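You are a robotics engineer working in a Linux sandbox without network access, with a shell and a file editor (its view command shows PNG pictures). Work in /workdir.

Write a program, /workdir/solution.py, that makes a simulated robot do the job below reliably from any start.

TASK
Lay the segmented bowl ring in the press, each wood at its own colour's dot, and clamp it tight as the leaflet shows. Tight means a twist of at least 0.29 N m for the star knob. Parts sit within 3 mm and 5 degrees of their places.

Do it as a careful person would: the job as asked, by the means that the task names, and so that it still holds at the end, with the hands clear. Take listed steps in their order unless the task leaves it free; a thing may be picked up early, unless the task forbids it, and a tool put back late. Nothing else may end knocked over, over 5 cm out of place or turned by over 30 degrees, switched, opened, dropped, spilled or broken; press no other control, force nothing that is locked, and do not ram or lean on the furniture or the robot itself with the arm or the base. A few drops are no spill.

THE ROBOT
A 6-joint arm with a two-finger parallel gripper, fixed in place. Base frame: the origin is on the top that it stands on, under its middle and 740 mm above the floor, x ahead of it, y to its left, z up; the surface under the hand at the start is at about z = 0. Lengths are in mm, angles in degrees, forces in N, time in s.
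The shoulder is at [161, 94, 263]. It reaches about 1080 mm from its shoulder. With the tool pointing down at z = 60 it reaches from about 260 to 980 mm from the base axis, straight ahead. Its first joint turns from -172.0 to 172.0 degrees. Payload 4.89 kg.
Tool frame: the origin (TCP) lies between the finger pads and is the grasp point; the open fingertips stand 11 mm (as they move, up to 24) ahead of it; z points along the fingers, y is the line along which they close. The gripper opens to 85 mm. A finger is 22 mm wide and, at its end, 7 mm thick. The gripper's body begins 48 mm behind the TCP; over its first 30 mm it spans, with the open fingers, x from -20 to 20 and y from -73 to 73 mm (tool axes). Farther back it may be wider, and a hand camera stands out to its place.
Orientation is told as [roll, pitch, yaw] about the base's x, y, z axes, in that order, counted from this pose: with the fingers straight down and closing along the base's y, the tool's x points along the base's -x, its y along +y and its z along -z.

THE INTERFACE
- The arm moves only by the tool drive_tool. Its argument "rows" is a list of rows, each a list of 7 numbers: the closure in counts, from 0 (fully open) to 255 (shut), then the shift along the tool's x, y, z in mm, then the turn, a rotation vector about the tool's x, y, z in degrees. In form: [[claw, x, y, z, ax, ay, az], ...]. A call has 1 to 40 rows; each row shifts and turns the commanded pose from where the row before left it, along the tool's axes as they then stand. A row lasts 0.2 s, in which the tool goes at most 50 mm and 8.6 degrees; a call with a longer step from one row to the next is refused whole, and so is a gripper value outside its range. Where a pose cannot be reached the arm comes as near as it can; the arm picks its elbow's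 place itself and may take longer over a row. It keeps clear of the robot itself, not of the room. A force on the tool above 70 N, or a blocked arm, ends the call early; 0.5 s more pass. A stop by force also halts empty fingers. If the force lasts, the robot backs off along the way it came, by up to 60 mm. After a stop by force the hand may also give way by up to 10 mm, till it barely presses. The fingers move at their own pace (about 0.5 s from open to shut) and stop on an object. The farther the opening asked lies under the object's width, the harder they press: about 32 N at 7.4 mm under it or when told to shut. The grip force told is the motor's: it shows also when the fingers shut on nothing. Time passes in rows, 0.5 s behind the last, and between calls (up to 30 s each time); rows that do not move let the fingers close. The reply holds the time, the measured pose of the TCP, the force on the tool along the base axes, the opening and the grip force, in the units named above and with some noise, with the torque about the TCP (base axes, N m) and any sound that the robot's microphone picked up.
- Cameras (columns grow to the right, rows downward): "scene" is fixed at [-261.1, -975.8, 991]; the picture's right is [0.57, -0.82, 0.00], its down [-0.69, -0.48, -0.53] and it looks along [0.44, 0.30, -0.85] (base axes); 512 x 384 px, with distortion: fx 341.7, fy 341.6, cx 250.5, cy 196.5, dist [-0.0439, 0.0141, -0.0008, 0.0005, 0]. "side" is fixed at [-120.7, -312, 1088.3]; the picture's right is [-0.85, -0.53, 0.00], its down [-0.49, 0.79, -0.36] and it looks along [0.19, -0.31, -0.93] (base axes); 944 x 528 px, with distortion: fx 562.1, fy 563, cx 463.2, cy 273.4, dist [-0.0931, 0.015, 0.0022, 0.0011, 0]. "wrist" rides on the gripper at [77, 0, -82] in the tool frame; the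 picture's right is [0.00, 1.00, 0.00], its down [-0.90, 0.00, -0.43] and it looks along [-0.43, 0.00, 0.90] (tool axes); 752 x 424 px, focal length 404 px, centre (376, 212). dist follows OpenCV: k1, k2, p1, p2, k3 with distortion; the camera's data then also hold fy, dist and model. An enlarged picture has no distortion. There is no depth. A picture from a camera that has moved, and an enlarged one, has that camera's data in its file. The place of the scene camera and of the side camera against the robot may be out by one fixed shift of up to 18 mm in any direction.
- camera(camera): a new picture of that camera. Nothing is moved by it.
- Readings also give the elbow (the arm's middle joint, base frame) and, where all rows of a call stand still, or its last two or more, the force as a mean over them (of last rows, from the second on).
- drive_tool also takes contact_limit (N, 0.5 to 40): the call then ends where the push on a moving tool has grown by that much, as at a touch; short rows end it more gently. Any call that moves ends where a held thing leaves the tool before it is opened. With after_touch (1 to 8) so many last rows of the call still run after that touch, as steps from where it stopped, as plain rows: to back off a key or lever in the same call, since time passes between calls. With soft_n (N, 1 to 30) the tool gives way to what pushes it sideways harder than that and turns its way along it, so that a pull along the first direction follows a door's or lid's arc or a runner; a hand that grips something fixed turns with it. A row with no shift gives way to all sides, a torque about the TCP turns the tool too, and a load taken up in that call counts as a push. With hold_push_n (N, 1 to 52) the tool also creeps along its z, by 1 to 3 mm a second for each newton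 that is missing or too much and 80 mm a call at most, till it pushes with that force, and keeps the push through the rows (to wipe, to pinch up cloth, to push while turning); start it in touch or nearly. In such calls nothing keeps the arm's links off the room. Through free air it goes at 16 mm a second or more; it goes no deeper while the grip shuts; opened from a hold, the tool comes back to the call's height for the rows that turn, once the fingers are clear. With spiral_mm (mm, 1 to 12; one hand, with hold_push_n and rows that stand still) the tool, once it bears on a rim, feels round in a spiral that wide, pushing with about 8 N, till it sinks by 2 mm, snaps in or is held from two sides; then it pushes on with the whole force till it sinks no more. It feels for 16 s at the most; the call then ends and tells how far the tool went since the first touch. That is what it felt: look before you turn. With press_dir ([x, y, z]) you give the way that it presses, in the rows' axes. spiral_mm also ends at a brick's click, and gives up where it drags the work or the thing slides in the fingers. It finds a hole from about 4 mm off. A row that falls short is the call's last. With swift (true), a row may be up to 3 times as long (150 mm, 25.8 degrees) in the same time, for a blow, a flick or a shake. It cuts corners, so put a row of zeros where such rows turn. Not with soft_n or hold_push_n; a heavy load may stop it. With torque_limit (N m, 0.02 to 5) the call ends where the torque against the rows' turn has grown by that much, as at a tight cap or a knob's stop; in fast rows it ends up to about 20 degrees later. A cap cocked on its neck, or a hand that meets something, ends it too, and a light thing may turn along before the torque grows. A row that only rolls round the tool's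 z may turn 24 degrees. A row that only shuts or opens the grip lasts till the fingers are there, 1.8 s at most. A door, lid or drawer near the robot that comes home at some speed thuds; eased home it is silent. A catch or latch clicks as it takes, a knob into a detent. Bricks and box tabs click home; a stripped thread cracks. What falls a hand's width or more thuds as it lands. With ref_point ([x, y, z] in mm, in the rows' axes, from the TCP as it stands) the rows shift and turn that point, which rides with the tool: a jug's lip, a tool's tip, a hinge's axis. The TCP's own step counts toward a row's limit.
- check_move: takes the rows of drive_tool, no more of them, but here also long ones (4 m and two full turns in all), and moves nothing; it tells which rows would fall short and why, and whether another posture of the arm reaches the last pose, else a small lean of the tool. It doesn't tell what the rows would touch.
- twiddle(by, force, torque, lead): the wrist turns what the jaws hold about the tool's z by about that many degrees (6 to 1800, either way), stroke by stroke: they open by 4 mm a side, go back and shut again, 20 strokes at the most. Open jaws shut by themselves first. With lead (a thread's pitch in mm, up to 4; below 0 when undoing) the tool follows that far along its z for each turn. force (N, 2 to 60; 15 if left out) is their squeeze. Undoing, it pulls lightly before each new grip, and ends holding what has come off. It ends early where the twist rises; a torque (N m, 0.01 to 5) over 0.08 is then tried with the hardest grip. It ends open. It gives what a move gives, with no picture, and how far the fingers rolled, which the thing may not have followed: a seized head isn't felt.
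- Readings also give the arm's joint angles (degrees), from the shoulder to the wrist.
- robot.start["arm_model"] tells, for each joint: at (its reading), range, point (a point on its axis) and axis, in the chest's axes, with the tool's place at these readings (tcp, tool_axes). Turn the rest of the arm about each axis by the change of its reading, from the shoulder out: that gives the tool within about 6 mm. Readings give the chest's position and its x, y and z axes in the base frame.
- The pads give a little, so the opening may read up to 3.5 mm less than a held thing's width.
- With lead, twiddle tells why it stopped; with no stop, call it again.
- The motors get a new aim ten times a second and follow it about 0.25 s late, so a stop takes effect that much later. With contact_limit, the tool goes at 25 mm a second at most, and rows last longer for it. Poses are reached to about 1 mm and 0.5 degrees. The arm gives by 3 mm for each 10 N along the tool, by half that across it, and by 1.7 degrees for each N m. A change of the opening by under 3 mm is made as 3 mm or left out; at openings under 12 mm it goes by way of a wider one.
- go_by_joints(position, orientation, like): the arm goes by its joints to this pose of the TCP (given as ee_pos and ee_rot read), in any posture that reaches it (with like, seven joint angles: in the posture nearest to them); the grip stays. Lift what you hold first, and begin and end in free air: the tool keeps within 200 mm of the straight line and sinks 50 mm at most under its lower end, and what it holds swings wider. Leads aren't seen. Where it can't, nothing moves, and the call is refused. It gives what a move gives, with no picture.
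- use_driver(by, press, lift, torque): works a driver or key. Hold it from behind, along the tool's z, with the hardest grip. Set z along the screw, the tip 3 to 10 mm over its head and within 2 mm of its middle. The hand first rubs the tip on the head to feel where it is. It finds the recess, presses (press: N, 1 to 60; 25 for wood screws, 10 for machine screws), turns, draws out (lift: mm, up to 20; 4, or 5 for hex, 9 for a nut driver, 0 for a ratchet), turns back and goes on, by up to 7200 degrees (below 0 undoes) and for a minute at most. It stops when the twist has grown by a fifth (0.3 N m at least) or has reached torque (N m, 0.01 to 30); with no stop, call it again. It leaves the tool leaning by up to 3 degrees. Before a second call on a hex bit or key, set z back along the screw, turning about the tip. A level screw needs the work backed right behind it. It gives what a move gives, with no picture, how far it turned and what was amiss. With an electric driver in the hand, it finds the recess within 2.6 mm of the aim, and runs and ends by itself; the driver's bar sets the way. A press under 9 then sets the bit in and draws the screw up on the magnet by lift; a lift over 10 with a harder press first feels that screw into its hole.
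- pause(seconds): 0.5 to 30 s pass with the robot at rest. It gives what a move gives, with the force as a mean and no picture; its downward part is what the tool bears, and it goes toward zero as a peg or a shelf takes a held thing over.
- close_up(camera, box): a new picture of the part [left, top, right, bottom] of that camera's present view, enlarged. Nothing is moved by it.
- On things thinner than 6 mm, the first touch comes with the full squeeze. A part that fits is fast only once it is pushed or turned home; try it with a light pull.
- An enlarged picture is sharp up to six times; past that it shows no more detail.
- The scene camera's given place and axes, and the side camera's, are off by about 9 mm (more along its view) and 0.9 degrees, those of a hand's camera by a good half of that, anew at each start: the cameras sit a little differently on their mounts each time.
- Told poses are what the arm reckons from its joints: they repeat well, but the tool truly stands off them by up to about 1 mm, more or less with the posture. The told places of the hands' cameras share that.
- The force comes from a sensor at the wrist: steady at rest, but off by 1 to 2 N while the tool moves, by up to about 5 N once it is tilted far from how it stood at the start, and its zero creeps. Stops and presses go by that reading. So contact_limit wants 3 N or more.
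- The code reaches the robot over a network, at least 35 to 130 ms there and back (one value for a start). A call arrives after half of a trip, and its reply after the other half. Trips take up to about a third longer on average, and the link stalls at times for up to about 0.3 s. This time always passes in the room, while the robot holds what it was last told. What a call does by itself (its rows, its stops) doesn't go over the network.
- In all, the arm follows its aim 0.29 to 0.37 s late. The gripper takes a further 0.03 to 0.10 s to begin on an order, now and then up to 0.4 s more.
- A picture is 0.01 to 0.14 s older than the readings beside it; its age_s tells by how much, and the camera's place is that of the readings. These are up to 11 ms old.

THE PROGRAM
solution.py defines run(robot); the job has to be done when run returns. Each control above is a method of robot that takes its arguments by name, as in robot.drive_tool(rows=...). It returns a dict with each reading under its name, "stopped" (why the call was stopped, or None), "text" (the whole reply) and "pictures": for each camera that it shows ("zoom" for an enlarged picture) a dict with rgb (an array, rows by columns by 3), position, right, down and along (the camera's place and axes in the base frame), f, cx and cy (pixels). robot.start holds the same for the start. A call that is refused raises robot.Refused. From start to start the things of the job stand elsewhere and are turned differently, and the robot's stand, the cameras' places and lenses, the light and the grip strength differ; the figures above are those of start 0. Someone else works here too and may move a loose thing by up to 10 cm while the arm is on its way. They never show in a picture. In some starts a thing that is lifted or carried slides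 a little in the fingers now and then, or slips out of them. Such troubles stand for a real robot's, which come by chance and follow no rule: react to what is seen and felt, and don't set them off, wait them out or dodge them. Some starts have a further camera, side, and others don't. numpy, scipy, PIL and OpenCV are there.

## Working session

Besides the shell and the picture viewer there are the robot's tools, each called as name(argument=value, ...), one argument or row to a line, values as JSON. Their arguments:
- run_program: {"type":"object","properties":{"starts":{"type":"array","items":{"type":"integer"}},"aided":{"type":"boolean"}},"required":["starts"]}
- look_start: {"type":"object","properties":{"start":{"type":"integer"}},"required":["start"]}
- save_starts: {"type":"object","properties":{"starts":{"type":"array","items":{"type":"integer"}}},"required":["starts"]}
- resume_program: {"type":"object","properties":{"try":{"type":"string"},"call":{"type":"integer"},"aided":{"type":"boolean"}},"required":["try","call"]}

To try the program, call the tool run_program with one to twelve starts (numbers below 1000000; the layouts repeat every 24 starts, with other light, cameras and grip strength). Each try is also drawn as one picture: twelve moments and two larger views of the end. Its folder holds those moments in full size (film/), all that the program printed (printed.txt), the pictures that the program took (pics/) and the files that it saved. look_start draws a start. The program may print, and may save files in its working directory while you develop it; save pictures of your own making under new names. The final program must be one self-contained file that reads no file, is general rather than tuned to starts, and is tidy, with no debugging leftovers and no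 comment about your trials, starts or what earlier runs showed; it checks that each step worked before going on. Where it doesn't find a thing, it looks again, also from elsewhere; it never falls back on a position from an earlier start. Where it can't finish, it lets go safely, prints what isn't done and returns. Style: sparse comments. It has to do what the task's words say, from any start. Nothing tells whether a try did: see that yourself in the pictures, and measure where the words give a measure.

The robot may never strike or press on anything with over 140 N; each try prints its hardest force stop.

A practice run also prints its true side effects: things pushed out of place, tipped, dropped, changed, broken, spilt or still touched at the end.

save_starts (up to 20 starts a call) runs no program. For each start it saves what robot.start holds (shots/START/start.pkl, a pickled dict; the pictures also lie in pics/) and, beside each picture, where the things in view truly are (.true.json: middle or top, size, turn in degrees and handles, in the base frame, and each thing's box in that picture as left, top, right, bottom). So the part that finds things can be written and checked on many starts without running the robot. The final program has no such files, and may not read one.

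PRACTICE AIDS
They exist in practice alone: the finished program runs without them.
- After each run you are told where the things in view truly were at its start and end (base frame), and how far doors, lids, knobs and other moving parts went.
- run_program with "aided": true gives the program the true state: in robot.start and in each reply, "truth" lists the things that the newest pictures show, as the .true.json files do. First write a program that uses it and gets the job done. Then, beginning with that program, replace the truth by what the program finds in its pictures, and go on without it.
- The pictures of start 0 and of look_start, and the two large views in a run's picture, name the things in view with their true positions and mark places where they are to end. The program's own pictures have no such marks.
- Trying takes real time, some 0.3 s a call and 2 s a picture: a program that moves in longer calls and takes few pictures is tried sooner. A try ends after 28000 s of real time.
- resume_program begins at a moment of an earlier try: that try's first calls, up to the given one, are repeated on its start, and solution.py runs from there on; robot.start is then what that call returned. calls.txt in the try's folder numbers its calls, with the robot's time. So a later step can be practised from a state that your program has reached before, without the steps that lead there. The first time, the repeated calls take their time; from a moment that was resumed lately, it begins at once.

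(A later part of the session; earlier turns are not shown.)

```bash
cd /workdir; ls; wc -l src/*; cat src/a_geom.py src/b_arm.py
```

```text
__pycache__
base.py
build.sh
explore1.py
explore2.py
explore3.py
pics
runs
shots
solution.py
src
start0
tmp
   94 src/a_geom.py
  165 src/b_arm.py
  107 src/c_view.py
  108 src/d_press.py
   50 src/dev_gather.py
   92 src/dev_rec.py
   60 src/dev_try1.py
   27 src/dev_try2.py
   17 src/dev_try3.py
  237 src/e_parts.py
  214 src/f_room.py
  119 src/g_hold.py
  286 src/h_job.py
 1576 total
"""Lays a segmented ring in its press and clamps it. Lengths in mm, angles in degrees."""
from dataclasses import dataclass
from functools import lru_cache
from itertools import islice, product

import cv2
import numpy as np
from scipy.ndimage import map_coordinates, maximum_filter
from scipy.optimize import least_squares
from scipy.spatial.transform import Rotation

UP = np.array([0.0, 0.0, 1.0])
TOOL_DOWN = np.diag([-1.0, 1.0, -1.0])
LENS_AT = np.array([77.0, 0.0, -81.8])
LENS_AXES = np.array([[0, -0.903, -0.4297], [1, 0, 0], [0, -0.4297, 0.903]])
ARM_GIVE, ARM_RADIUS = 0.3, 49.0

PLATE_HALF, PLATE_TOP, FENCE_TOP = 120.0, 18.0, 24.0
DOT_CIRCLE, DOT_RADIUS, SLOT_CIRCLE = 108.0, 8.7, 72.75
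ROD_RADIUS, ROD_TOP, ROD_PITCH = 5.0, 101.0, 1.5
SEG_DEPTH, SEG_LONG, SEG_SHORT, SEG_HEIGHT = 24.0, 45.1, 32.2, 22.0
LEAFLET_WIDTH, LEAFLET_HEIGHT, LEAFLET_RUN, LEAFLET_DEPTH = 420.0, 265.0, 135.0, 193.0
CLUTTER_HEIGHT = 180.0
STACK = {"disc": 56.0, "collar": 77.0, "knob": 104.0}  # where their middles come to rest on the rod
KNOB_HOME, TWIST = 94.0, 0.45
HOVER, LIFT, MARGIN, SEATED = 70.0, 36.0, 10.0, 1.4


class Trouble(Exception):
    """A step that can't be finished."""


class Setback(Exception):
    """A try that failed and can be made again."""


def unit(v):
    return v / np.linalg.norm(v, axis=-1, keepdims=True)


def dot(a, b):
    return np.sum(a * b, axis=-1)


def heading(angle):
    a = np.radians(angle)
    return np.stack([np.cos(a), np.sin(a), np.zeros_like(a)], -1)


def bearing(v):
    return np.degrees(np.arctan2(v[..., 1], v[..., 0]))


def wrap(angle):
    return (angle + 180.0) % 360.0 - 180.0


def turn(rotvec):
    return Rotation.from_rotvec(rotvec, degrees=True).as_matrix()


def turn_between(a, b):
    """Rotation vector, in a's axes, that takes a to b."""
    return Rotation.from_matrix(a.T @ b).as_rotvec(degrees=True)


def at_height(p, z):
    return np.array([p[0], p[1], z], float)


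def apart(a, b):
    return float(np.hypot(a[0] - b[0], a[1] - b[1]))


def tool_axes(facing, lean=0.0):
    """The camera's side faces the bearing `facing`; the fingers lean that way by `lean`."""
    out, a = heading(facing), np.radians(lean)
    x = out * np.cos(a) + UP * np.sin(a)
    z = out * np.sin(a) - UP * np.cos(a)
    return np.stack([x, np.cross(z, x), z], -1)


def backed(pose, distance):
    return pose[0] - distance * pose[1][:, 2], pose[1]


def raised(pose, distance):
    return pose[0] + distance * UP, pose[1]


def finger_reach(opening):
    return float(np.interp(opening, [0, 24, 35, 52, 68, 85], [23.7, 23.8, 23.0, 20.4, 16.5, 11.0]))


class Kinematics:
    """Closed-form model of the arm in the posture that it starts in."""

    def __init__(self, start):
        model = start["arm_model"]
        chest = np.array(start["chest position"], float)
        point, axis = np.array(model["point"]) + chest, np.array(model["axis"])
        side, flat = axis[1], lambda v: np.linalg.norm(v - (v @ axis[1]) * axis[1])
        self.root = point[0]
        self.upper, self.fore = flat(point[3] - point[1]), flat(point[4] - point[3])
        self.offsets = (point[[1, 4, 5]] - point[0]) @ side
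        self.knuckle = (point[6] - point[5]) @ axis[5] * np.sign(axis[5] @ np.cross(axis[6], side))
        self.length = (np.array(model["tcp"]) + chest - point[5]) @ axis[6]
        self.roll_limit = model["range"][6][1] - 3.0
        bend = np.radians([model["range"][3][1] - 7.0, model["range"][3][0] + 10.0])
        self.spans = np.sqrt(self.upper**2 + self.fore**2 + 2 * self.upper * self.fore * np.cos(bend))

    def plane(self, p, z):
        wrist = p - self.length * z - self.root
        radius = np.maximum(np.hypot(wrist[..., 0], wrist[..., 1]), self.offsets[2] + 1)
        out = heading(bearing(wrist) - np.degrees(np.arcsin(self.offsets[2] / radius)))
        side = np.cross(UP, out)
        return wrist, out, side, unit(np.cross(z, side))

    def roll(self, p, R):
        link = self.plane(p, R[..., 2])[3]
        return np.degrees(np.arctan2(dot(R[..., 1], link), -dot(R[..., 0], link)))

    def axes(self, p, z, roll):
        link, a = self.plane(p, z)[3], np.radians(roll)[..., None]
        x = -link * np.cos(a) - np.cross(z, link) * np.sin(a)
        return np.stack([x, np.cross(z, x), z], -1)

    def solve(self, p, R):
        """Whether the poses are in reach, and points along the forearm and the wrist that go with them."""
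        wrist, out, side, link = self.plane(p, R[..., 2])
        inner = wrist - self.knuckle * link
        r, h = dot(inner, out), inner[..., 2]
        span = np.hypot(r, h)
        ok = (span > self.spans[0]) & (span < self.spans[1]) & (r > 135)
        ok &= np.abs(self.roll(p, R)) < self.roll_limit
        cos = (self.upper**2 + span**2 - self.fore**2) / (2 * self.upper * np.maximum(span, 1))
        rise = (np.arctan2(h, r) + np.arccos(np.clip(cos, -1, 1)))[..., None]
        elbow = self.upper * (out * np.cos(rise) + UP * np.sin(rise)) + side * self.offsets[1]
        outer = inner + side * (self.offsets[1] - self.offsets[2])
        chain = [(elbow, outer, 10), (outer, inner, 3), (inner, wrist, 3)]
        points = [a + (b - a) * (k + 1) / count for a, b, count in chain for k in range(count)]
        caps = [outer + 20 * unit(outer - inner), inner - 14 * link, wrist - 20 * R[..., 2]]
        return ok, np.stack(points + caps, -2) + self.root

    def line(self, start, end, step, swing):
        """Poses from start (left out) to end, with the last joint kept within its range."""
        (p0, R0), (p1, R1) = start, end
        roll0, roll1 = self.roll(p0, R0), self.roll(p1, R1)
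        count = int(max(np.linalg.norm(p1 - p0) / step, abs(roll1 - roll0) / swing)) + 1
        while True:
            t = np.linspace(0, 1, count + 1)[:, None]
            p = p0 + t * (p1 - p0)
            R = self.axes(p, unit(R0[:, 2] + t * (R1[:, 2] - R0[:, 2])), roll0 + t[:, 0] * (roll1 - roll0))
            most = np.degrees(np.arccos(np.clip(((R[:-1] * R[1:]).sum(axis=(1, 2)).min() - 1) / 2, -1, 1)))
            if most <= swing or count > 400:
                return p[1:], R[1:]
            count = max(count + 1, int(count * most / swing))

    def stops(self, start, points, goal, delay):
        """Poses at the points between start and goal; the tool turns as it goes, the later the greater the delay."""
        p = np.array([start[0], *points, goal[0]])
        gone = np.cumsum(np.linalg.norm(np.diff(p[:, :2], axis=0), axis=1) + 1e-3)
        t = (gone / gone[-1]) ** delay
        z = unit(start[1][:, 2] + t[:, None] * (goal[1][:, 2] - start[1][:, 2]))
        return list(zip(p[1:], self.axes(p[1:], z, (1 - t) * self.roll(*start) + t * self.roll(*goal))))

    def path(self, stops, step, swing=8.0):
        legs = [self.line(a, b, step, swing) for a, b in zip(stops, stops[1:])]
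        return tuple(np.concatenate(part) for part in zip(*legs))


class Arm:
    """Moves the tool to poses in the base frame. `aim` follows the pose that the robot was last told."""

    def __init__(self, robot):
        self.robot = robot
        self.kin = Kinematics(robot.start)
        self.claw, self.opening = 0, 85.0
        self.mount = np.zeros(6)
        self.read(robot.start)
        self.aim = (self.p, self.R)

    def read(self, reply):
        self.p = np.array(reply["ee_pos"], float)
        self.R = Rotation.from_euler("xyz", reply["ee_rot"], degrees=True).as_matrix() @ TOOL_DOWN
        self.width = reply["grip_width"]
        self.force = np.array(reply.get("mean force", reply["wrist_force"]), float)
        self.torque = np.array(reply["torque"], float)
        return reply

    def rows(self, poses):
        return [[self.claw, *(R0.T @ (p1 - p0)).tolist(), *turn_between(R0, R1).tolist()]
                for (p0, R0), (p1, R1) in zip([self.aim, *poses], poses)]

    def drive(self, poses, **options):
        """Runs through the poses, one a row; returns why it stopped early, if it did."""
        for first in range(0, len(poses), 40):
            batch = poses[first:first + 40]
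            stopped = self.read(self.robot.drive_tool(rows=self.rows(batch), **options))["stopped"]
            self.aim = batch[-1]
            off_turn = np.linalg.norm(turn_between(self.aim[1], self.R))
            if stopped or off_turn > 3 or np.linalg.norm(self.p - self.aim[0]) > 8:
                self.aim = (self.p, self.R if off_turn > 0.7 else self.aim[1])
                return stopped or "fell short"
        return None

    def move(self, *stops, step=40.0):
        """A move through free air, where the measured pose tells what the robot aims at."""
        legs = [list(zip(*self.kin.line(a, b, step, 8.0))) for a, b in zip([self.aim, *stops], stops)]
        stopped = self.drive([pose for leg in legs for pose in leg + leg[-1:]])
        shift, twist = self.p - self.aim[0], turn_between(self.aim[1], self.R)
        self.aim = (self.aim[0] + shift * (1.0 if np.linalg.norm(shift) > 1.2 else 0.4),
                    self.aim[1] @ turn(twist * (1.0 if np.linalg.norm(twist) > 0.6 else 0.3)))
        return stopped

    def settle(self, pose):
        for _ in range(3):
            if np.linalg.norm(self.p - pose[0]) > 0.7 or np.linalg.norm(turn_between(self.R, pose[1])) > 0.5:
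                self.move(pose)

    def feel(self, pose, limit=6.0):
        """A slow move that ends at a touch."""
        return self.drive(list(zip(*self.kin.path([self.aim, pose], 4.0))), contact_limit=limit)

    def wiggle(self, push, width):
        """Presses down and feels round in a spiral."""
        self.drive([self.aim] * 3, hold_push_n=push, spiral_mm=width, press_dir=(self.R.T @ -UP).tolist())
        self.aim = (self.p - ARM_GIVE * max(self.force[2], 0.0) * UP, self.R)

    def reaches(self, stops):
        p, R = self.kin.path([self.aim, *stops], 90.0, 25.0)
        keep = np.unique(np.linspace(0, len(p) - 1, 40).round().astype(int))
        try:
            return "fall short" not in self.robot.check_move(rows=self.rows(list(zip(p[keep], R[keep]))))["text"]
        except self.robot.Refused:
            return False

    def roll_by(self, angle, **options):
        p, R = self.aim
        steps = np.linspace(0, angle, int(abs(angle) / 20) + 2)[1:]
        return self.drive([(p, R @ turn([0, 0, a])) for a in steps], **options)

    def set_opening(self, opening):
        self.opening = opening
        self.claw = int(round(np.interp(opening, [0, 24, 52, 85], [255, 183, 100, 0])))

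    def grip(self, opening):
        self.set_opening(opening)
        self.drive([self.aim])
        return self.width

    def look(self):
        picture = self.robot.camera(camera="wrist")["pictures"]["wrist"]
        told = np.array([picture["right"], picture["down"], picture["along"]], float).T
        view = View(picture, (self.p, Rotation.from_matrix(told @ LENS_AXES.T).as_matrix()), self.width)
        view.mount(self.mount).hide_fingers()
        return view
```

```bash
cd /workdir; cat src/h_job.py src/dev_rec.py build.sh
```

```text
class Job:
    def __init__(self, robot):
        self.robot = robot
        self.arm = Arm(robot)
        self.room = Room(self.arm.kin)
        self.plan = Planner(self.room)
        self.hold = self.table = self.axis = self.lost = None
        self.tight = False

    def checked(self, stopped):
        """Passes on why a move ended early, unless the held part has gone."""
        if self.hold and self.arm.width < self.hold.width - 7:
            self.hold, self.lost = None, at_height(self.arm.p, 0)
            raise Setback("the part slipped out")
        return stopped

    def move(self, *stops):
        if self.checked(self.arm.move(*stops)):
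            raise Setback("the way was blocked")

    def travel(self, goal, *beyond):
        """Goes to a pose by a free route, if there is one and the poses beyond it are in reach too."""
        spheres = self.hold.spheres() if self.hold else hand_spheres(self.arm.opening)
        for stops in islice(self.room.routes(self.arm.aim, goal, spheres, bool(self.hold)), 3):
            if self.arm.reaches([*stops, *beyond]):
                self.move(*stops)
                return True
        return False

    def look(self):
        view = self.arm.look()
        if self.table is not None:
            view.tint(self.table)
        return view

    def look_at(self, target, distance, facing=180.0, lean=25.0):
        """A picture of the target. The camera's side faces `facing`, counted from the way out from the base."""
        self.arm.set_opening(85)
        facing += bearing(target - self.arm.kin.root)
        for more, aside in sorted(product((0, 12, 24, -25), (0, 15, -20, 40, -45, 90, -90, 180)),
                                  key=lambda option: abs(option[0]) + abs(option[1]) / 2):
            R = tool_axes(facing + aside, lean + more)
            if self.travel((target - R @ (LENS_AT + distance * LENS_AXES[:, 2]), R)):
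                return self.look()
        return None

    def find_press(self):
        pictures = self.robot.start["pictures"]
        guesses = sorted((spot_press(View(pictures[name])) for name in pictures if name != "wrist"), key=lambda g: -g[0])
        sweep = [at_height(self.arm.kin.root, 0) + 560 * heading(a) for a in (-60, -15, 30, 75, -100)]
        self.move((at_height(self.arm.p, 400), self.arm.R))
        for guess in [place for _, place in guesses] + sweep:
            view = self.look_at(guess, 480, -125)
            score, centre = spot_press(view) if view else (0, None)
            if score > 0.15 and apart(centre, guess) > 100:
                view = self.look_at(centre, 480, -125) or view
                score, centre = spot_press(view)
            if score > 0.15 and self.measure_press(Press(view, centre)):
                self.table = self.room.press.table_colour(view)
                return
        raise Trouble("the press can't be found")

    def measure_press(self, press):
        self.room.press, sightings = press, []
        for distance, facing, lean in ((310, -45, 0), (300, -135, 0), (290, 135, 25), (225, 45, 0), (260, 90, 0), (330, -90, 12)):
            view = self.look_at(press.centre + PLATE_TOP * UP, distance, facing, lean)
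            dots = press.find_dots(view, 20) if view else {}
            if len(dots) >= 5:
                sightings.append((view, dots))
                self.arm.mount, misfit = press.calibrate(sightings)
                if len(sightings) >= 4 and misfit < 1.0 and press.read_colours(sightings):
                    return True
        self.room.press, self.arm.mount = None, np.zeros(6)
        return False

    def overviews(self):
        for along, facing in ((-380, 0), (-130, 0), (120, 180), (330, 180)):
            yield self.room.press.centre + along * self.axis, 500, facing

    def survey(self):
        room, press = self.room, self.room.press
        self.axis = max(heading(press.bearings()[::3]), key=lambda way: way @ (self.arm.kin.root - press.centre))
        views = [(self.look_at(*where), where[0]) for where in self.overviews()]
        views = [(view, target) for view, target in views if view]
        room.leaflet = Leaflet([view for view, _ in views], press)
        if room.leaflet.score < 0.3:
            raise Trouble("the leaflet, which the hand has to keep clear of, can't be made out")
        for view, target in views:
            room.notice(view, target, 450)
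            room.mask(view)
        room.map_clutter([view for view, _ in views])
        known = np.concatenate([press.corners(), room.leaflet.corners(0)[:2], *(part.outline() for part in room.parts)])
        room.area = cv2.convexHull(known[:, :2].astype(np.float32))

    def search(self, kind):
        """Looks where the part was last, then over the whole table, then from nearer by."""
        room = self.room
        near = [(room.press.centre + along * self.axis + ahead * room.leaflet.R[:, 0], 340, facing) for facing in (30, 210)
                for ahead in (-30, -260, 180) for along in range(-480, 400, 210)]
        last = [(self.lost, 330, facing) for facing in (30, 210) if self.lost is not None]
        for target, distance, facing in [*last, *self.overviews(), *near]:
            view = self.look_at(target, distance, facing)
            if view:
                room.notice(view, target, 0.8 * distance)
            if any(part.kind == kind for part in room.parts):
                return
        raise Trouble(f"no {kind} part can be found")

    def approach(self, kind):
        """Goes over a part and returns a hold on it that rests on a picture from there."""
        fresh = []
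        for _ in range(5):
            if not any(part.kind == kind for part in self.room.parts):
                self.search(kind)
            for hold in islice(self.plan.holds(kind, self.arm.aim), 12):
                hover = backed(hold.pose, HOVER)
                self.arm.set_opening(hold.opening)
                if hold.part in fresh and apart(hover[0], self.arm.p) < 10 and np.sum(hover[1] * self.arm.R) > 2.97:
                    return hold
                if self.travel(hover, hold.pose):
                    break
                self.plan.failed.append(hold.pose)
            else:
                raise Setback(f"no {kind} part can be reached")
            self.lost = at_height(hold.part.p, 0)
            fresh = self.room.notice(self.look(), hold.part.p, 150)
            if not any(part.kind == kind and apart(part.p, hold.part.p) < 20 for part in fresh):
                self.plan.failed.append(hold.pose)
        raise Setback(f"no {kind} part is seen from close by")

    def sight_held(self):
        """The held part's pose as the hand camera sees it: near where it should be, unless it is clearly elsewhere."""
        view, (x, y, z) = self.look(), self.arm.R.T
        part = self.hold.part_at(self.arm.p, self.arm.R)
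        near = part.refit(view, [(0.7 * x, 0 * y), (0.7 * z, 0 * y)], (1, 0.7, 0.4, 0.3), pull=0.004, colour=False)
        far = part.refit(view, [(3 * x, 0 * y), (4 * z, 0 * y), (0 * y, 5 * y)], pull=0.01, colour=False)
        seen = far if far.score > near.score + 0.04 else near
        return seen, (seen.p - part.p) @ self.arm.R, np.linalg.norm(turn_between(part.R, seen.R))

    def pick(self, hold):
        arm, part = self.arm, hold.part
        self.move(backed(hold.pose, 32))
        arm.settle(backed(hold.pose, 32))
        arm.feel(hold.pose)
        widths = (20, 50) if part.kind in WOODS and not hold.direct else (hold.width - 4, hold.width + 2)
        if np.linalg.norm(arm.p - hold.pose[0]) < 3.5 and widths[0] < arm.grip(0) < widths[1]:
            y = arm.R[:, 1]
            centred = Part(part.kind, part.p + y * (y @ (arm.p - hold.pose[0])), arm.R @ hold.pose[1].T @ part.R)
            self.hold = Hold(centred, (arm.p, arm.R), arm.width, hold.opening, hold.direct)
            self.room.parts.remove(part)
            if hold.direct:
                seen, self.hold.bias, _ = self.sight_held()
                self.hold.direct = seen.score > 0.4 and np.linalg.norm(self.hold.bias) < 3.2
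            self.move(raised(arm.aim, LIFT))
        else:
            self.plan.failed.append(hold.pose)
            arm.grip(hold.opening)
            self.move(backed(arm.aim, HOVER))
            raise Setback("the part wasn't gripped")

    def check_hold(self):
        """Looks whether the part has slid between the pads since it was gripped."""
        seen, shift, turned = self.sight_held()
        if np.linalg.norm(shift - self.hold.bias) > 1.9 or turned > 3:
            self.hold.part = Part(seen.kind, seen.p - self.arm.R @ self.hold.bias, seen.R)
            self.hold.pose = (self.arm.p, self.arm.R)

    def release(self, gap, *retreat):
        width, self.hold = self.hold.width, None
        self.arm.grip(width + 2 * gap)
        self.move(*retreat)

    def set_down(self):
        """Puts the held part on a free spot of the table."""
        arm, hold = self.arm, self.hold
        for pose in islice(self.plan.rests(hold, arm.aim), 8):
            if self.travel(raised(pose, LIFT + 10), pose):
                self.checked(arm.feel(raised(pose, -6), 4.0))
                if arm.p[2] - pose[0][2] < 9:
                    part = hold.part_at(at_height(arm.p, pose[0][2]), arm.R)
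                    part.score = 0.7
                    self.room.parts.append(part)
                    self.release((hold.opening - hold.width) / 2, backed(arm.aim, HOVER))
                    return
                self.move(raised(pose, LIFT + 10))
        raise Trouble(f"there is no free spot for the {hold.part.kind} part")

    def seat(self, height):
        """Lowers the held part and feels it in; returns how far the tool stays above the height."""
        arm = self.arm
        for _ in range(3):
            self.checked(arm.feel((at_height(arm.aim[0], height - 3), arm.aim[1])))
            before = arm.p[2]
            if before > height + SEATED:
                self.checked(arm.wiggle(12, 3))
            if not height + SEATED < arm.p[2] < before - 1:
                break
        return arm.p[2] - height

    def tamp(self, p, R):
        """Presses on a segment's top with the shut fingers; returns whether it is down."""
        arm, top = self.arm, (p + (SEG_HEIGHT / 2 + finger_reach(0)) * UP, R)
        arm.set_opening(0)
        self.move(raised(top, 18))
        arm.feel(raised(top, -4), 12.0)
        down = abs(arm.p[2] - top[0][2]) < SEATED
        self.move(raised(top, 30))
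        return down

    def insert(self):
        arm, kind = self.arm, self.hold.part.kind
        name, pose = self.plan.best_goal(self.hold, self.plan.goals(kind))[1]
        depth = SEG_HEIGHT if kind in WOODS else ROD_TOP - Part(kind, *pose).bottom()
        if not self.travel(raised(self.hold.tool_for(*pose), depth + 13)):
            raise Setback("there is no way to the press")
        for _ in range(3):
            self.check_hold()
            goal = self.hold.tool_for(*pose)
            self.move(raised(goal, depth + 4))
            arm.settle(raised(goal, depth + 4))
            left = self.seat(goal[0][2])
            if left < (10 if kind in WOODS else SEATED + 1):
                self.room.placed[name] = Part(kind, *pose)
                self.release(4 if kind in WOODS else 6, raised(arm.aim, 0 if kind == "knob" else depth + 20))
                if kind in WOODS and left > SEATED and not self.tamp(pose[0], goal[1]):
                    raise Trouble("a segment stands proud")
                return
            self.move(raised(arm.aim, depth + 13 - left))
        raise Setback("the part doesn't go in")

    def tighten(self):
        """Runs the knob down stroke by stroke, and ends in small steps until the twist is there."""
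        arm, kin = self.arm, self.arm.kin
        start, turned = at_height(self.room.press.centre, arm.p[2]), 0.0
        for _ in range(14):
            sunk = min(turned / 360 * ROD_PITCH, STACK["knob"] - KNOB_HOME)
            arm.set_opening(62)
            self.move((start - sunk * UP, kin.axes(start, -UP, kin.roll(*arm.aim))))
            arm.roll_by(-160 - kin.roll(*arm.aim))
            arm.grip(54)
            rest = arm.torque[2]
            if arm.grip(0) < 40:
                raise Trouble("the knob isn't on the rod")
            arm.drive([raised(arm.aim, -0.8)])
            arm.roll_by(320, torque_limit=0.12)
            while kin.roll(*arm.aim) < 155 and arm.torque[2] - rest < TWIST:
                arm.roll_by(4)
            turned += kin.roll(*arm.aim) + 160
            self.tight = arm.torque[2] - rest >= TWIST
            arm.grip(62)
            if self.tight:
                return
        raise Trouble("the knob doesn't get tight")

    def work(self):
        self.find_press()
        self.survey()
        setbacks = 0
        while kind := next((kind for kind in SHAPES if self.plan.goals(kind)), None):
            try:
                if self.hold:
                    self.set_down()
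                self.pick(self.approach(kind))
                if self.hold.direct:
                    self.insert()
                    setbacks = 0
            except Setback as why:
                print(f"{kind}: {why}")
            setbacks += 1
            if setbacks > 12:
                raise Trouble(f"the {kind} part can't be put in")
        self.tighten()

    def withdraw(self):
        if self.hold:
            self.set_down()
        self.move(raised(self.arm.aim, 90))


def run(robot):
    job = Job(robot)
    try:
        job.work()
    except (Trouble, Setback) as why:
        print(f"Not finished: {why}.")
    job.withdraw()


import pickle as _pk, time as _tm, inspect as _in, traceback as _tb
np.set_printoptions(precision=1, suppress=True, linewidth=200)
_S = dict(n=0, calls=0, t=0.0, truth={}, reply=None, job=None, cpu=_tm.process_time())
_log = open('log.txt', 'w')
def _say(*a):
    print(f"[{_S['calls']} {_S['t']:.0f}s]", *a, file=_log, flush=True)
_KIND = {'map': 'maple', 'wal': 'walnut', 'pad': 'padauk', 'pre': 'disc', 'ste': 'collar', 'sta': 'knob'}
def _true(part):
    ts = [t for t in _S.get('now') or [] if _KIND.get(t['name'][:3]) == part.kind and 'leaflet' not in t['name']]
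    if not ts: return ''
    t = min(ts, key=lambda t: np.linalg.norm(np.array(t['centre']) - part.p))
    return f"true-est {np.array(t['centre']) - part.p} yaw {wrap(t['yaw'] - bearing(part.R[:, 0])):.0f} tilt {t['tilt']}"
def _fmt(x):
    if isinstance(x, Part): return f"{x.kind}{x.p} y{bearing(x.R[:, 0]):.0f} s{x.score:.2f}{'' if x.upright() else ' TILT%.0f' % np.degrees(np.arccos(abs(x.R[2, 2])))}"
    if isinstance(x, Hold): return f"Hold({_fmt(x.part)} tcp{x.pose[0]} lean{np.degrees(np.arccos(min(1, -x.pose[1][2, 2]))):.0f} w{x.width:.0f}/{x.opening:.0f} direct={x.direct})"
    if isinstance(x, tuple) and len(x) == 2 and isinstance(x[0], np.ndarray): return str(x[0])
    if isinstance(x, list): return '[' + '; '.join(_fmt(y) for y in x) + ']'
    if isinstance(x, View): return 'view'
    return str(x)
def _wrap(cls, name, after=None):
    f = getattr(cls, name)
    def g(self, *a, **k):
        try: r = f(self, *a, **k)
        except (Setback, Trouble) as e:
            _say(name, 'raised', repr(e)); raise
        _say(name, *(map(_fmt, a) if name not in ('notice', 'pick', 'measure_press') else ()), '->', _fmt(r)[:900 if name != 'feel' else 7], after(self, r) if after else '')
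        return r
    setattr(cls, name, g)
_look = Arm.look
def _rec_look(self):
    view = _look(self)
    _S['n'] += 1
    tag = '_'.join(f.function for f in _in.stack()[1:6] if f.function not in ('g', 'look'))
    job = _S['job']
    _pk.dump(dict(png=cv2.imencode('.png', view.rgb.astype(np.uint8))[1].tobytes(), f=view.focal[0], c=view.centre, tool=view.tool, opening=view.opening,
                  mount=self.mount, tag=tag, truth=_S.get('now'), time=_S['t'], call=_S['calls'], table=job.table,
                  held=job.hold and vars(job.hold.part_at(self.p, self.R))), open(f"v_{_S['n']:03d}.pkl", 'wb'))
    _say('look', _S['n'], tag)
    return view
Arm.look = _rec_look
_refit = Part.refit
def _rec_refit(self, *a, **k):
    r = _refit(self, *a, **k)
    who = _in.currentframe().f_back.f_code.co_name
    if who in ('sight_held',):
        R = _S['job'].arm.R
        _say('   fit', who, f"{r.score:.2f}", 'shift', (r.p - self.p) @ R, 'turn', turn_between(self.R, r.R) @ self.R.T @ R, _true(r))
    return r
Part.refit = _rec_refit
for _n in ('set_down', 'insert', 'search', 'tighten', 'find_press'): _wrap(Job, _n)
_wrap(Job, 'approach', lambda s, r: _true(r.part))
_wrap(Job, 'pick', lambda s, r: f"width {s.arm.width}")
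_wrap(Job, 'tamp', lambda s, r: '')
_wrap(Job, 'seat', lambda s, r: f"at {s.arm.p}")
_wrap(Job, 'measure_press', lambda s, r: s.room.press and f"{s.room.press.centre} {s.room.press.yaw:.2f} {np.round(s.arm.mount, 2).tolist()} {s.room.press.woods}")
_wrap(Job, 'survey', lambda s, r: f"leaflet {s.room.leaflet.score:.2f} {s.room.leaflet.p} n={len(s.room.parts)} {_fmt(s.room.parts)}")
_wrap(Room, 'notice')
_wrap(Arm, 'wiggle', lambda s, r: f"at {s.p}")
_wrap(Arm, 'feel', lambda s, r: f"at {s.p} F{s.force}")
class _Spy:
    def __init__(self, robot):
        self._r = robot; self.start = robot.start; self.Refused = robot.Refused
    def __getattr__(self, name):
        def call(**k):
            _S['calls'] += 1
            try: r = getattr(self._r, name)(**k)
            except self.Refused as e:
                _say(name, 'REFUSED', e); raise
            _S['t'] = r.get('time_s', _S['t']); _S['reply'] = r
            if name == 'camera': _S['now'] = r.get('truth')
            if name == 'check_move' and 'fall short' in r['text']: _say('check_move', r['text'][:260].replace('\n', ' '))
            if name == 'drive_tool':
                if r['stopped'] and 'contact_limit' not in k: _say('STOP', r['stopped'][:200], r['ee_pos'], r['grip_width'])
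                if r.get('sound') or r.get('sounds'): _say('SOUND', r.get('sound') or r.get('sounds'))
                if _in.stack()[2].function == 'roll_by' and k['rows'][0][0] == 255: _say('  turn', r['ee_pos'], 'F', r['wrist_force'], 'T', r['torque'], r['grip_width'], round(sum(x[6] for x in k['rows'])))
            return r
        return call
_init = Job.__init__
def _rec_init(self, robot):
    _init(self, robot); _S['job'] = self
Job.__init__ = _rec_init
_run = run
def run(robot):
    try: _run(_Spy(robot))
    except Exception:
        _say(_tb.format_exc()); print(_tb.format_exc()[-600:])
    job = _S['job']
    _pk.dump(dict(press=job.room.press and vars(job.room.press), leaflet=job.room.leaflet and vars(job.room.leaflet), clutter=job.room.clutter, area=job.room.area,
                  model=robot.start.get('arm_model'), chest=robot.start['chest position']), open('known.pkl', 'wb'))
    print(f"end: tight={job.tight} placed={len(job.room.placed)} t={_S['t']:.0f}s calls={_S['calls']} pics={_S['n']} cpu={_tm.process_time() - _S['cpu']:.0f}")
#!/bin/sh
cd /workdir
if [ "$1" = final ]; then cat src/[a-z]_*.py > solution.py; else cat src/[a-z]_*.py src/dev_rec.py > solution.py; fi
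python -m py_compile solution.py && wc -l solution.py
```

```bash
cd /workdir; cat src/c_view.py src/d_press.py src/g_hold.py
```

```text
def ramp(x, low, high):
    return np.clip((x - low) / (high - low), 0, 1).astype(np.float32)


def grid(centre, half, pitch, z):
    steps = np.arange(-half, half + pitch / 2, pitch)
    x, y = np.meshgrid(centre[0] + steps, centre[1] + steps, indexing="ij")
    return np.stack([x, y, np.full_like(x, z)], -1)


def ring_mean(image, seen, pitch, inner, outer):
    """Mean of a top view over a ring round every point, and the share of the ring that is seen."""
    n = int(outer / pitch) + 1
    r = np.hypot(*np.mgrid[-n:n + 1, -n:n + 1]) * pitch
    kernel = ((r >= inner) & (r <= outer)).astype(np.float32)
    kernel /= kernel.sum()
    seen = seen.astype(np.float32)
    share = cv2.filter2D(seen, -1, kernel, borderType=cv2.BORDER_CONSTANT)
    total = cv2.filter2D(image * seen, -1, kernel, borderType=cv2.BORDER_CONSTANT)
    return total / np.maximum(share, 1e-3), share


def peaks(score, least, spacing):
    """Indices of the local maxima above `least`, the highest first."""
    found = np.argwhere((score == maximum_filter(score, spacing)) & (score > least))
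    return sorted(map(tuple, found), key=lambda i: -score[i])


class View:
    """A picture with the pose of its camera."""

    def __init__(self, picture, tool=None, opening=None):
        self.rgb = np.asarray(picture["rgb"], np.float32)
        self.focal = np.array([picture["f"], picture.get("fy", picture["f"])])
        self.centre = np.array([picture["cx"], picture["cy"]])
        self.dist = picture.get("dist")
        self.p = np.array(picture["position"], float)
        self.R = np.array([picture["right"], picture["down"], picture["along"]], float).T
        self.tool, self.opening = tool, opening
        smooth = cv2.GaussianBlur(self.rgb, (0, 0), 0.7)
        self.log = np.log(smooth + 6.0)
        self.smooth = np.dstack([smooth, cv2.GaussianBlur(self.rgb.mean(axis=2), (0, 0), 4.0) + 12.0])
        self.open = np.ones(self.rgb.shape[:2], np.float32)
        self.woods = None

    def mount(self, error):
        p, R = self.tool
        self.p, self.R = p + R @ (LENS_AT + error[:3]), R @ LENS_AXES @ turn(error[3:])
        return self

    def hide(self, corners):
        """Masks what a convex solid with these corners covers."""
        depth = (corners - self.p) @ self.R[:, 2] - 20.0
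        cuts = [a + (b - a) * da / (da - db) for a, da in zip(corners, depth) if da > 0
                for b, db in zip(corners, depth) if db <= 0]
        if depth.max() > 0:
            pixels = self.project(np.array([*corners[depth > 0], *cuts]))
            cv2.fillConvexPoly(self.open, cv2.convexHull(pixels.round().astype(np.int32)), 0.0)

    def hide_fingers(self):
        p, R = self.tool
        half, tip = self.opening / 2, finger_reach(self.opening)
        for section in (((-0.5, 1.5), (9, 1.5), (-0.5, -40), (17, -40)), ((5, -8), (15, -8), (5, -50), (30, -50)),
                        ((8, -36), (30, -36), (8, -70), (60, -70))):
            for side in (1, -1):
                corners = [(x, side * (half + y), tip + z) for x in (-12.5, 13.5) for y, z in section]
                self.hide(p + np.array(corners) @ R.T)

    def tint(self, table):
        """Tells the woods apart by how much redder and yellower than the table they are."""
        soft = np.log(cv2.GaussianBlur(self.rgb, (0, 0), 1.0) + 6.0) - table
        red, yellow = soft[..., 0] - soft[..., 1], soft[..., 1] - soft[..., 2]
        wood = ramp(red + 0.7 * yellow + 0.12 * np.clip(soft[..., 1], -1, 0.5), 0.09, 0.19)
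        padauk, dark = ramp(red, 0.38, 0.55), ramp(red - 0.5 * yellow - 0.05 * soft[..., 1], 0.05, 0.13)
        self.woods = {"padauk": padauk, "walnut": wood * dark * (1 - padauk), "maple": wood * (1 - dark)}
        self.coloured = np.maximum(wood, ramp(np.hypot(red, yellow), 0.25, 0.35))

    def project(self, points):
        q = (points - self.p) @ self.R
        q = q[..., :2] / np.maximum(q[..., 2:], 1.0)
        if self.dist is not None:
            k1, k2, p1, p2, k3 = self.dist
            x, y = np.moveaxis(np.clip(q, -1.5, 1.5), -1, 0)
            r2 = x * x + y * y
            s = 1 + r2 * (k1 + r2 * (k2 + r2 * k3))
            q = np.stack([x * s + 2 * p1 * x * y + p2 * (r2 + 2 * x * x),
                          y * s + 2 * p2 * x * y + p1 * (r2 + 2 * y * y)], -1)
        return q * self.focal + self.centre

    def scale(self, point):
        """Pixels to the millimetre at a point."""
        return self.focal[0] / max((point - self.p) @ self.R[:, 2], 1.0)

    def at(self, image, pixels):
        """Samples an image between its pixels; outside of it the value is 0."""
        flat = np.asarray(pixels, np.float32).reshape(-1, 2)
        rows = np.pad(flat, ((0, -len(flat) % 512), (0, 0))).reshape(-1, 512, 2)
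        values = cv2.remap(image, np.clip(rows, -9, 9999), None, cv2.INTER_LINEAR)
        return values.reshape(-1, *image.shape[2:])[:len(flat)].reshape(np.shape(pixels)[:-1] + image.shape[2:])

    def sample(self, image, points):
        return self.at(image, self.project(points))

    def sees(self, points):
        return self.sample(self.open, points) > 0.99


def spot_press(view):
    """Score and place of the best match for wood, blue channel, wooden fence and blue plate."""
    points = grid((0, 0), 1100, 3.0, PLATE_TOP + 3)
    seen = view.sees(points)
    warmth = view.sample(view.log[..., 0] - view.log[..., 2], points)
    rings = [ring_mean(warmth, seen, 3.0, *r) for r in ((15, 54), (66, 80), (87, 95), (101, 122))]
    boss, channel, fence, plate = (mean for mean, _ in rings)
    score = np.minimum.reduce([(boss - channel) / 2, (boss - plate) / 2, fence - channel, fence - plate])
    score[np.minimum.reduce([share for _, share in rings]) < 0.6] = 0
    best = np.unravel_index(np.argmax(score), score.shape)
    return float(score[best]), at_height(points[best], 0)


class Press:
    """The press: its middle, its turn and the wood that each of its twelve dots asks for."""

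    def __init__(self, view, centre):
        around = heading(np.arange(0, 360, 30.0))
        shifts = grid((0, 0), 6, 1.5, 0).reshape(-1, 3)
        best = -np.inf
        for yaw in np.arange(0, 30, 0.75):
            dots = centre + shifts[:, None] + DOT_CIRCLE * heading(yaw + np.arange(0, 360, 30.0)) + PLATE_TOP * UP
            rim, beside = (view.sample(view.log[..., 1], dots[:, :, None] + r * around) for r in (7.8, 11))
            score = np.median(rim - beside, axis=2).mean(axis=1)
            if score.max() > best:
                best, self.yaw, self.centre = score.max(), yaw, centre + shifts[score.argmax()]
        beside_screws = np.r_[40:360:90, 50:360:90]
        corners = [self.centre + 146 * heading(self.yaw + step + beside_screws) + PLATE_TOP * UP for step in (0, 30, 60)]
        warmth = [np.median(view.sample(view.log[..., 0] - view.log[..., 2], c)) for c in corners]
        self.yaw += 30 * np.argmin(warmth)
        self.woods = None

    def corners(self, margin=0.0):
        flat = self.centre + (PLATE_HALF + margin) * np.sqrt(2) * heading(self.yaw + np.arange(45, 360, 90))
        return np.r_[flat, flat + PLATE_TOP * UP]

    def bearings(self):
        return self.yaw + np.arange(0, 360, 30.0)

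    def dots(self):
        return self.centre + DOT_CIRCLE * heading(self.bearings()) + PLATE_TOP * UP

    def slot(self, k):
        """Pose of a segment's middle when it lies at dot k."""
        p = self.centre + SLOT_CIRCLE * heading(self.bearings()[k])
        return at_height(p, PLATE_TOP + SEG_HEIGHT / 2), turn(self.bearings()[k] * UP)

    def find_dots(self, view, search):
        """Pixels of the dots' middles, from the outer edges of their white rims."""
        around, green = heading(np.arange(0, 360, 12.0)), view.log[..., 1]

        def rim_contrast(middles):
            rim, beside = (view.sample(green, middles[..., None, :] + r * around[::2]) for r in (7.8, 10.8))
            return np.median(np.clip(rim - beside, -1, 1), axis=-1)

        shifts = grid((0, 0), search, 1.0, 0).reshape(-1, 1, 3)
        common = shifts[rim_contrast(self.dots() + shifts).mean(axis=1).argmax()]
        radii, found = np.arange(7.0, 11.0, 0.1), {}
        for k, middle in enumerate(self.dots() + common):
            near = grid(middle, 3, 0.5, middle[2]).reshape(-1, 3)
            middle = near[rim_contrast(near).argmax()]
            if not view.sees(middle + 11 * around).all():
                continue
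            for _ in range(2):
                profile = view.sample(view.rgb[..., 1], middle + around[:, None] * radii[:, None])
                fall = cv2.GaussianBlur(-np.diff(profile, axis=1), (0, 0), 3.5, sigmaY=0.01)
                edge = radii[fall.argmax(axis=1)] + 0.05
                fit = least_squares(lambda x: edge - x[2] - around[:, :2] @ x[:2], [0, 0, DOT_RADIUS],
                                    loss="cauchy", f_scale=0.15)
                middle = middle + [*fit.x[:2], 0]
            if np.mean(np.abs(fit.fun) < 0.35) > 0.8 and abs(fit.x[2] - DOT_RADIUS) < 0.9:
                found[k] = view.project(middle)
        return found

    def calibrate(self, sightings):
        """Fits the press's pose and the hand camera's mounting error; returns that and the misfit."""
        def misfit(x):
            self.centre, self.yaw = x[6:9], x[9]
            dots = self.dots()
            errors = [view.mount(x[:6]).project(dots[list(found)]) - list(found.values())
                      for view, found in sightings if found]
            prior = np.r_[x[:3] / 5, x[3:6] / 0.6, x[8] / 0.3] * 0.3
            return np.r_[np.concatenate(errors).ravel(), prior]

        fit = least_squares(misfit, np.r_[np.zeros(6), self.centre, self.yaw], loss="soft_l1", f_scale=0.4)
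        misfit(fit.x)
        return fit.x[:6], float(np.sqrt(np.mean(fit.fun[:-7] ** 2)))

    def read_colours(self, sightings):
        patch = grid((0, 0), 3, 1.5, 0).reshape(-1, 3)
        colours = []
        for k, middle in enumerate(self.dots()):
            seen = [view.sample(view.log, middle + patch).mean(axis=0)
                    - np.median(view.sample(view.log, self.centre + FENCE_TOP * UP + 35 * heading(self.bearings())), axis=0)
                    for view, found in sightings if k in found]
            if not seen:
                return False
            colours.append(np.median(seen, axis=0))
        red, green, _ = np.array(colours).T
        self.woods = ["padauk" if r - g > 0.55 else "maple" if g > -0.5 else "walnut" for r, g in zip(red, green)]
        return True

    def table_colour(self, view):
        points = np.concatenate([self.centre + r * heading(np.arange(0, 360, 3.0)) for r in (185, 200, 215)])
        colours = view.sample(view.log, points[view.sees(points)])
        return np.median(colours - colours[:, 1:2], axis=0) + np.median(colours[:, 1])


@dataclass(eq=False)
class Hold:
    """A part with the pose of the tool that grips it. Only a direct hold can set it into the press."""

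    part: Part
    pose: tuple
    width: float
    opening: float
    direct: bool
    cost: float = 0.0
    bias: np.ndarray = None  # how far off the hand camera saw the part when it was gripped

    def tool_for(self, p, R):
        change = R @ self.part.R.T
        return p + change @ (self.pose[0] - self.part.p), change @ self.pose[1]

    def part_at(self, p, R):
        change = R @ self.pose[1].T
        return Part(self.part.kind, p + change @ (self.part.p - self.pose[0]), change @ self.part.R)

    def spheres(self):
        points = (self.part.outline()[::3] - self.pose[0]) @ self.pose[1]
        return np.r_[hand_spheres(self.width), np.c_[points, np.zeros(len(points))]]


def pinches(kind):
    """Closing axis, middle and width in the part's frame, and a cost that is 0 where the press has room for the fingers."""
    for angle in range(0, 180, 15):
        axis = heading(angle)
        if kind in WOODS and angle:
            corners = SEGMENT.skin[np.abs(SEGMENT.skin[:, 2]) < 5]
            ends = corners[np.argsort(corners @ axis)[[0, -1]]]
            yield axis, at_height(ends.mean(axis=0), 0), (ends[1] - ends[0]) @ axis, 40 if angle % 90 in (15, 75) else 70
        else:
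            yield axis, 0 * UP, 46.0 if kind == "disc" else SHAPES[kind].size[0], 0


def ways_to_hold(part):
    tips = {"disc": (15,), "collar": (2.5,), "knob": (6, 10)}.get(part.kind, (8, 11, 5))
    floor = part.bottom()
    for (axis, middle, width, cost), side in product(pinches(part.kind), (1, -1)):
        y, middle = side * part.R @ axis, part.p + part.R @ middle
        if abs(y[2]) > 0.3:
            continue
        down = unit(y * y[2] - UP)
        ahead = np.cross(y, down)
        for lean, (rank, tip), gap in product((0, 12, -12, 22, -22, 32, 42, 50), enumerate(tips), (8, 4)):
            cos, sin = np.cos(np.radians(lean)), np.sin(np.radians(lean))
            x, z = ahead * cos - down * sin, down * cos + ahead * sin
            p = at_height(middle, floor + tip + 11 * abs(sin)) + 9 * sin * ahead - finger_reach(width) * z
            direct = cost == lean == 0 and part.upright() and not (part.kind in WOODS and tip < 8)
            yield Hold(part, (p, np.stack([x, y, z], -1)), width, width + 2 * gap, direct,
                       cost + 1.5 * abs(lean) + 25 * rank + 50 * (gap < 8))


class Planner:
    """Chooses how to take a part and where to put it."""

    def __init__(self, room):
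        self.room, self.kin = room, room.kin
        self.failed = []

    def goals(self, kind):
        """The places that wait for a part of this kind, each with its name and pose."""
        press = self.room.press
        if kind in WOODS:
            return [(k, press.slot(k)) for k in range(12) if press.woods[k] == kind and k not in self.room.placed]
        poses = [(press.centre + STACK[kind] * UP, turn(a * UP)) for a in range(0, 360, 30)]
        return [] if kind in self.room.placed else [(kind, pose) for pose in poses]

    def best_goal(self, hold, goals):
        """The cost of the nearest goal that the wrist can reach with this hold, and that goal."""
        p, R = map(np.array, zip(*(hold.tool_for(*pose) for _, pose in goals)))
        roll = self.kin.roll(p, R)
        cost = 0.1 * np.abs(roll - self.kin.roll(*hold.pose)) + 0.05 * np.linalg.norm(p - hold.pose[0], axis=1)
        cost[~self.kin.solve(p, R)[0] | (np.abs(roll) > self.kin.roll_limit - 2)] = np.inf
        return cost.min(), goals[cost.argmin()]

    def is_clear(self, hold, pose):
        """Whether the hand has room to come, to grip at this pose and to lift."""
        poses = [backed(pose, d) for d in (0, 7, 15, 25, 45, HOVER)] + [raised(pose, LIFT)]
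        p, R = map(np.array, zip(*poses))
        return (self.room.clearance(p, R, hand_spheres(hold.opening), hold.part).min() > 0
                and self.room.clearance(p[:1], R[:1], hand_spheres(hold.width), hold.part).min() > 0)

    def holds(self, kind, now):
        """The free holds on parts of this kind, the best first."""
        holds = [hold for part in self.room.parts if part.kind == kind for hold in ways_to_hold(part)]
        if not holds:
            return
        p, R = map(np.array, zip(*(hold.pose for hold in holds)))
        cost = 0.1 * np.abs(self.kin.roll(p, R) - self.kin.roll(*now))
        cost += 0.3 * np.minimum(np.linalg.norm(p - HOVER * R[..., 2] - now[0], axis=1), 60)
        for at, axes in self.failed:
            cost += 120 * ((np.linalg.norm(p - at, axis=1) < 25) & ((R * axes).sum(axis=(1, 2)) > 2.85))
        goals, usable = self.goals(kind), np.flatnonzero(self.kin.solve(p, R)[0])
        for k in usable:
            hold = holds[k]
            onward = self.best_goal(hold, goals)[0] if hold.direct else np.inf
            hold.direct = onward < np.inf
            cost[k] += hold.cost + min(onward, 220) + 600 * max(0.58 - hold.part.score, 0)
        yield from (holds[k] for k in usable[np.argsort(cost[usable])] if self.is_clear(holds[k], holds[k].pose))

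    def is_handy(self, part):
        """Whether a part that lies so can be taken straight to the press."""
        goals = self.goals(part.kind)
        return not goals or any(hold.direct and self.kin.solve(*hold.pose)[0] and self.best_goal(hold, goals)[0] < np.inf
                                for hold in ways_to_hold(part))

    def rests(self, hold, now):
        """Poses of the tool that set the held part down where it is handy."""
        part = hold.part
        for spot in self.room.free_spots(part):
            spot = at_height(spot, part.p[2] - part.bottom())
            poses = [hold.tool_for(spot, turn(a * UP) @ part.R) for a in range(0, 360, 30)]
            poses.sort(key=lambda pose: abs(self.kin.roll(*pose) - self.kin.roll(*now)))
            yield from islice((pose for pose in poses if self.is_clear(hold, pose) and self.is_handy(hold.part_at(*pose))), 2)
```

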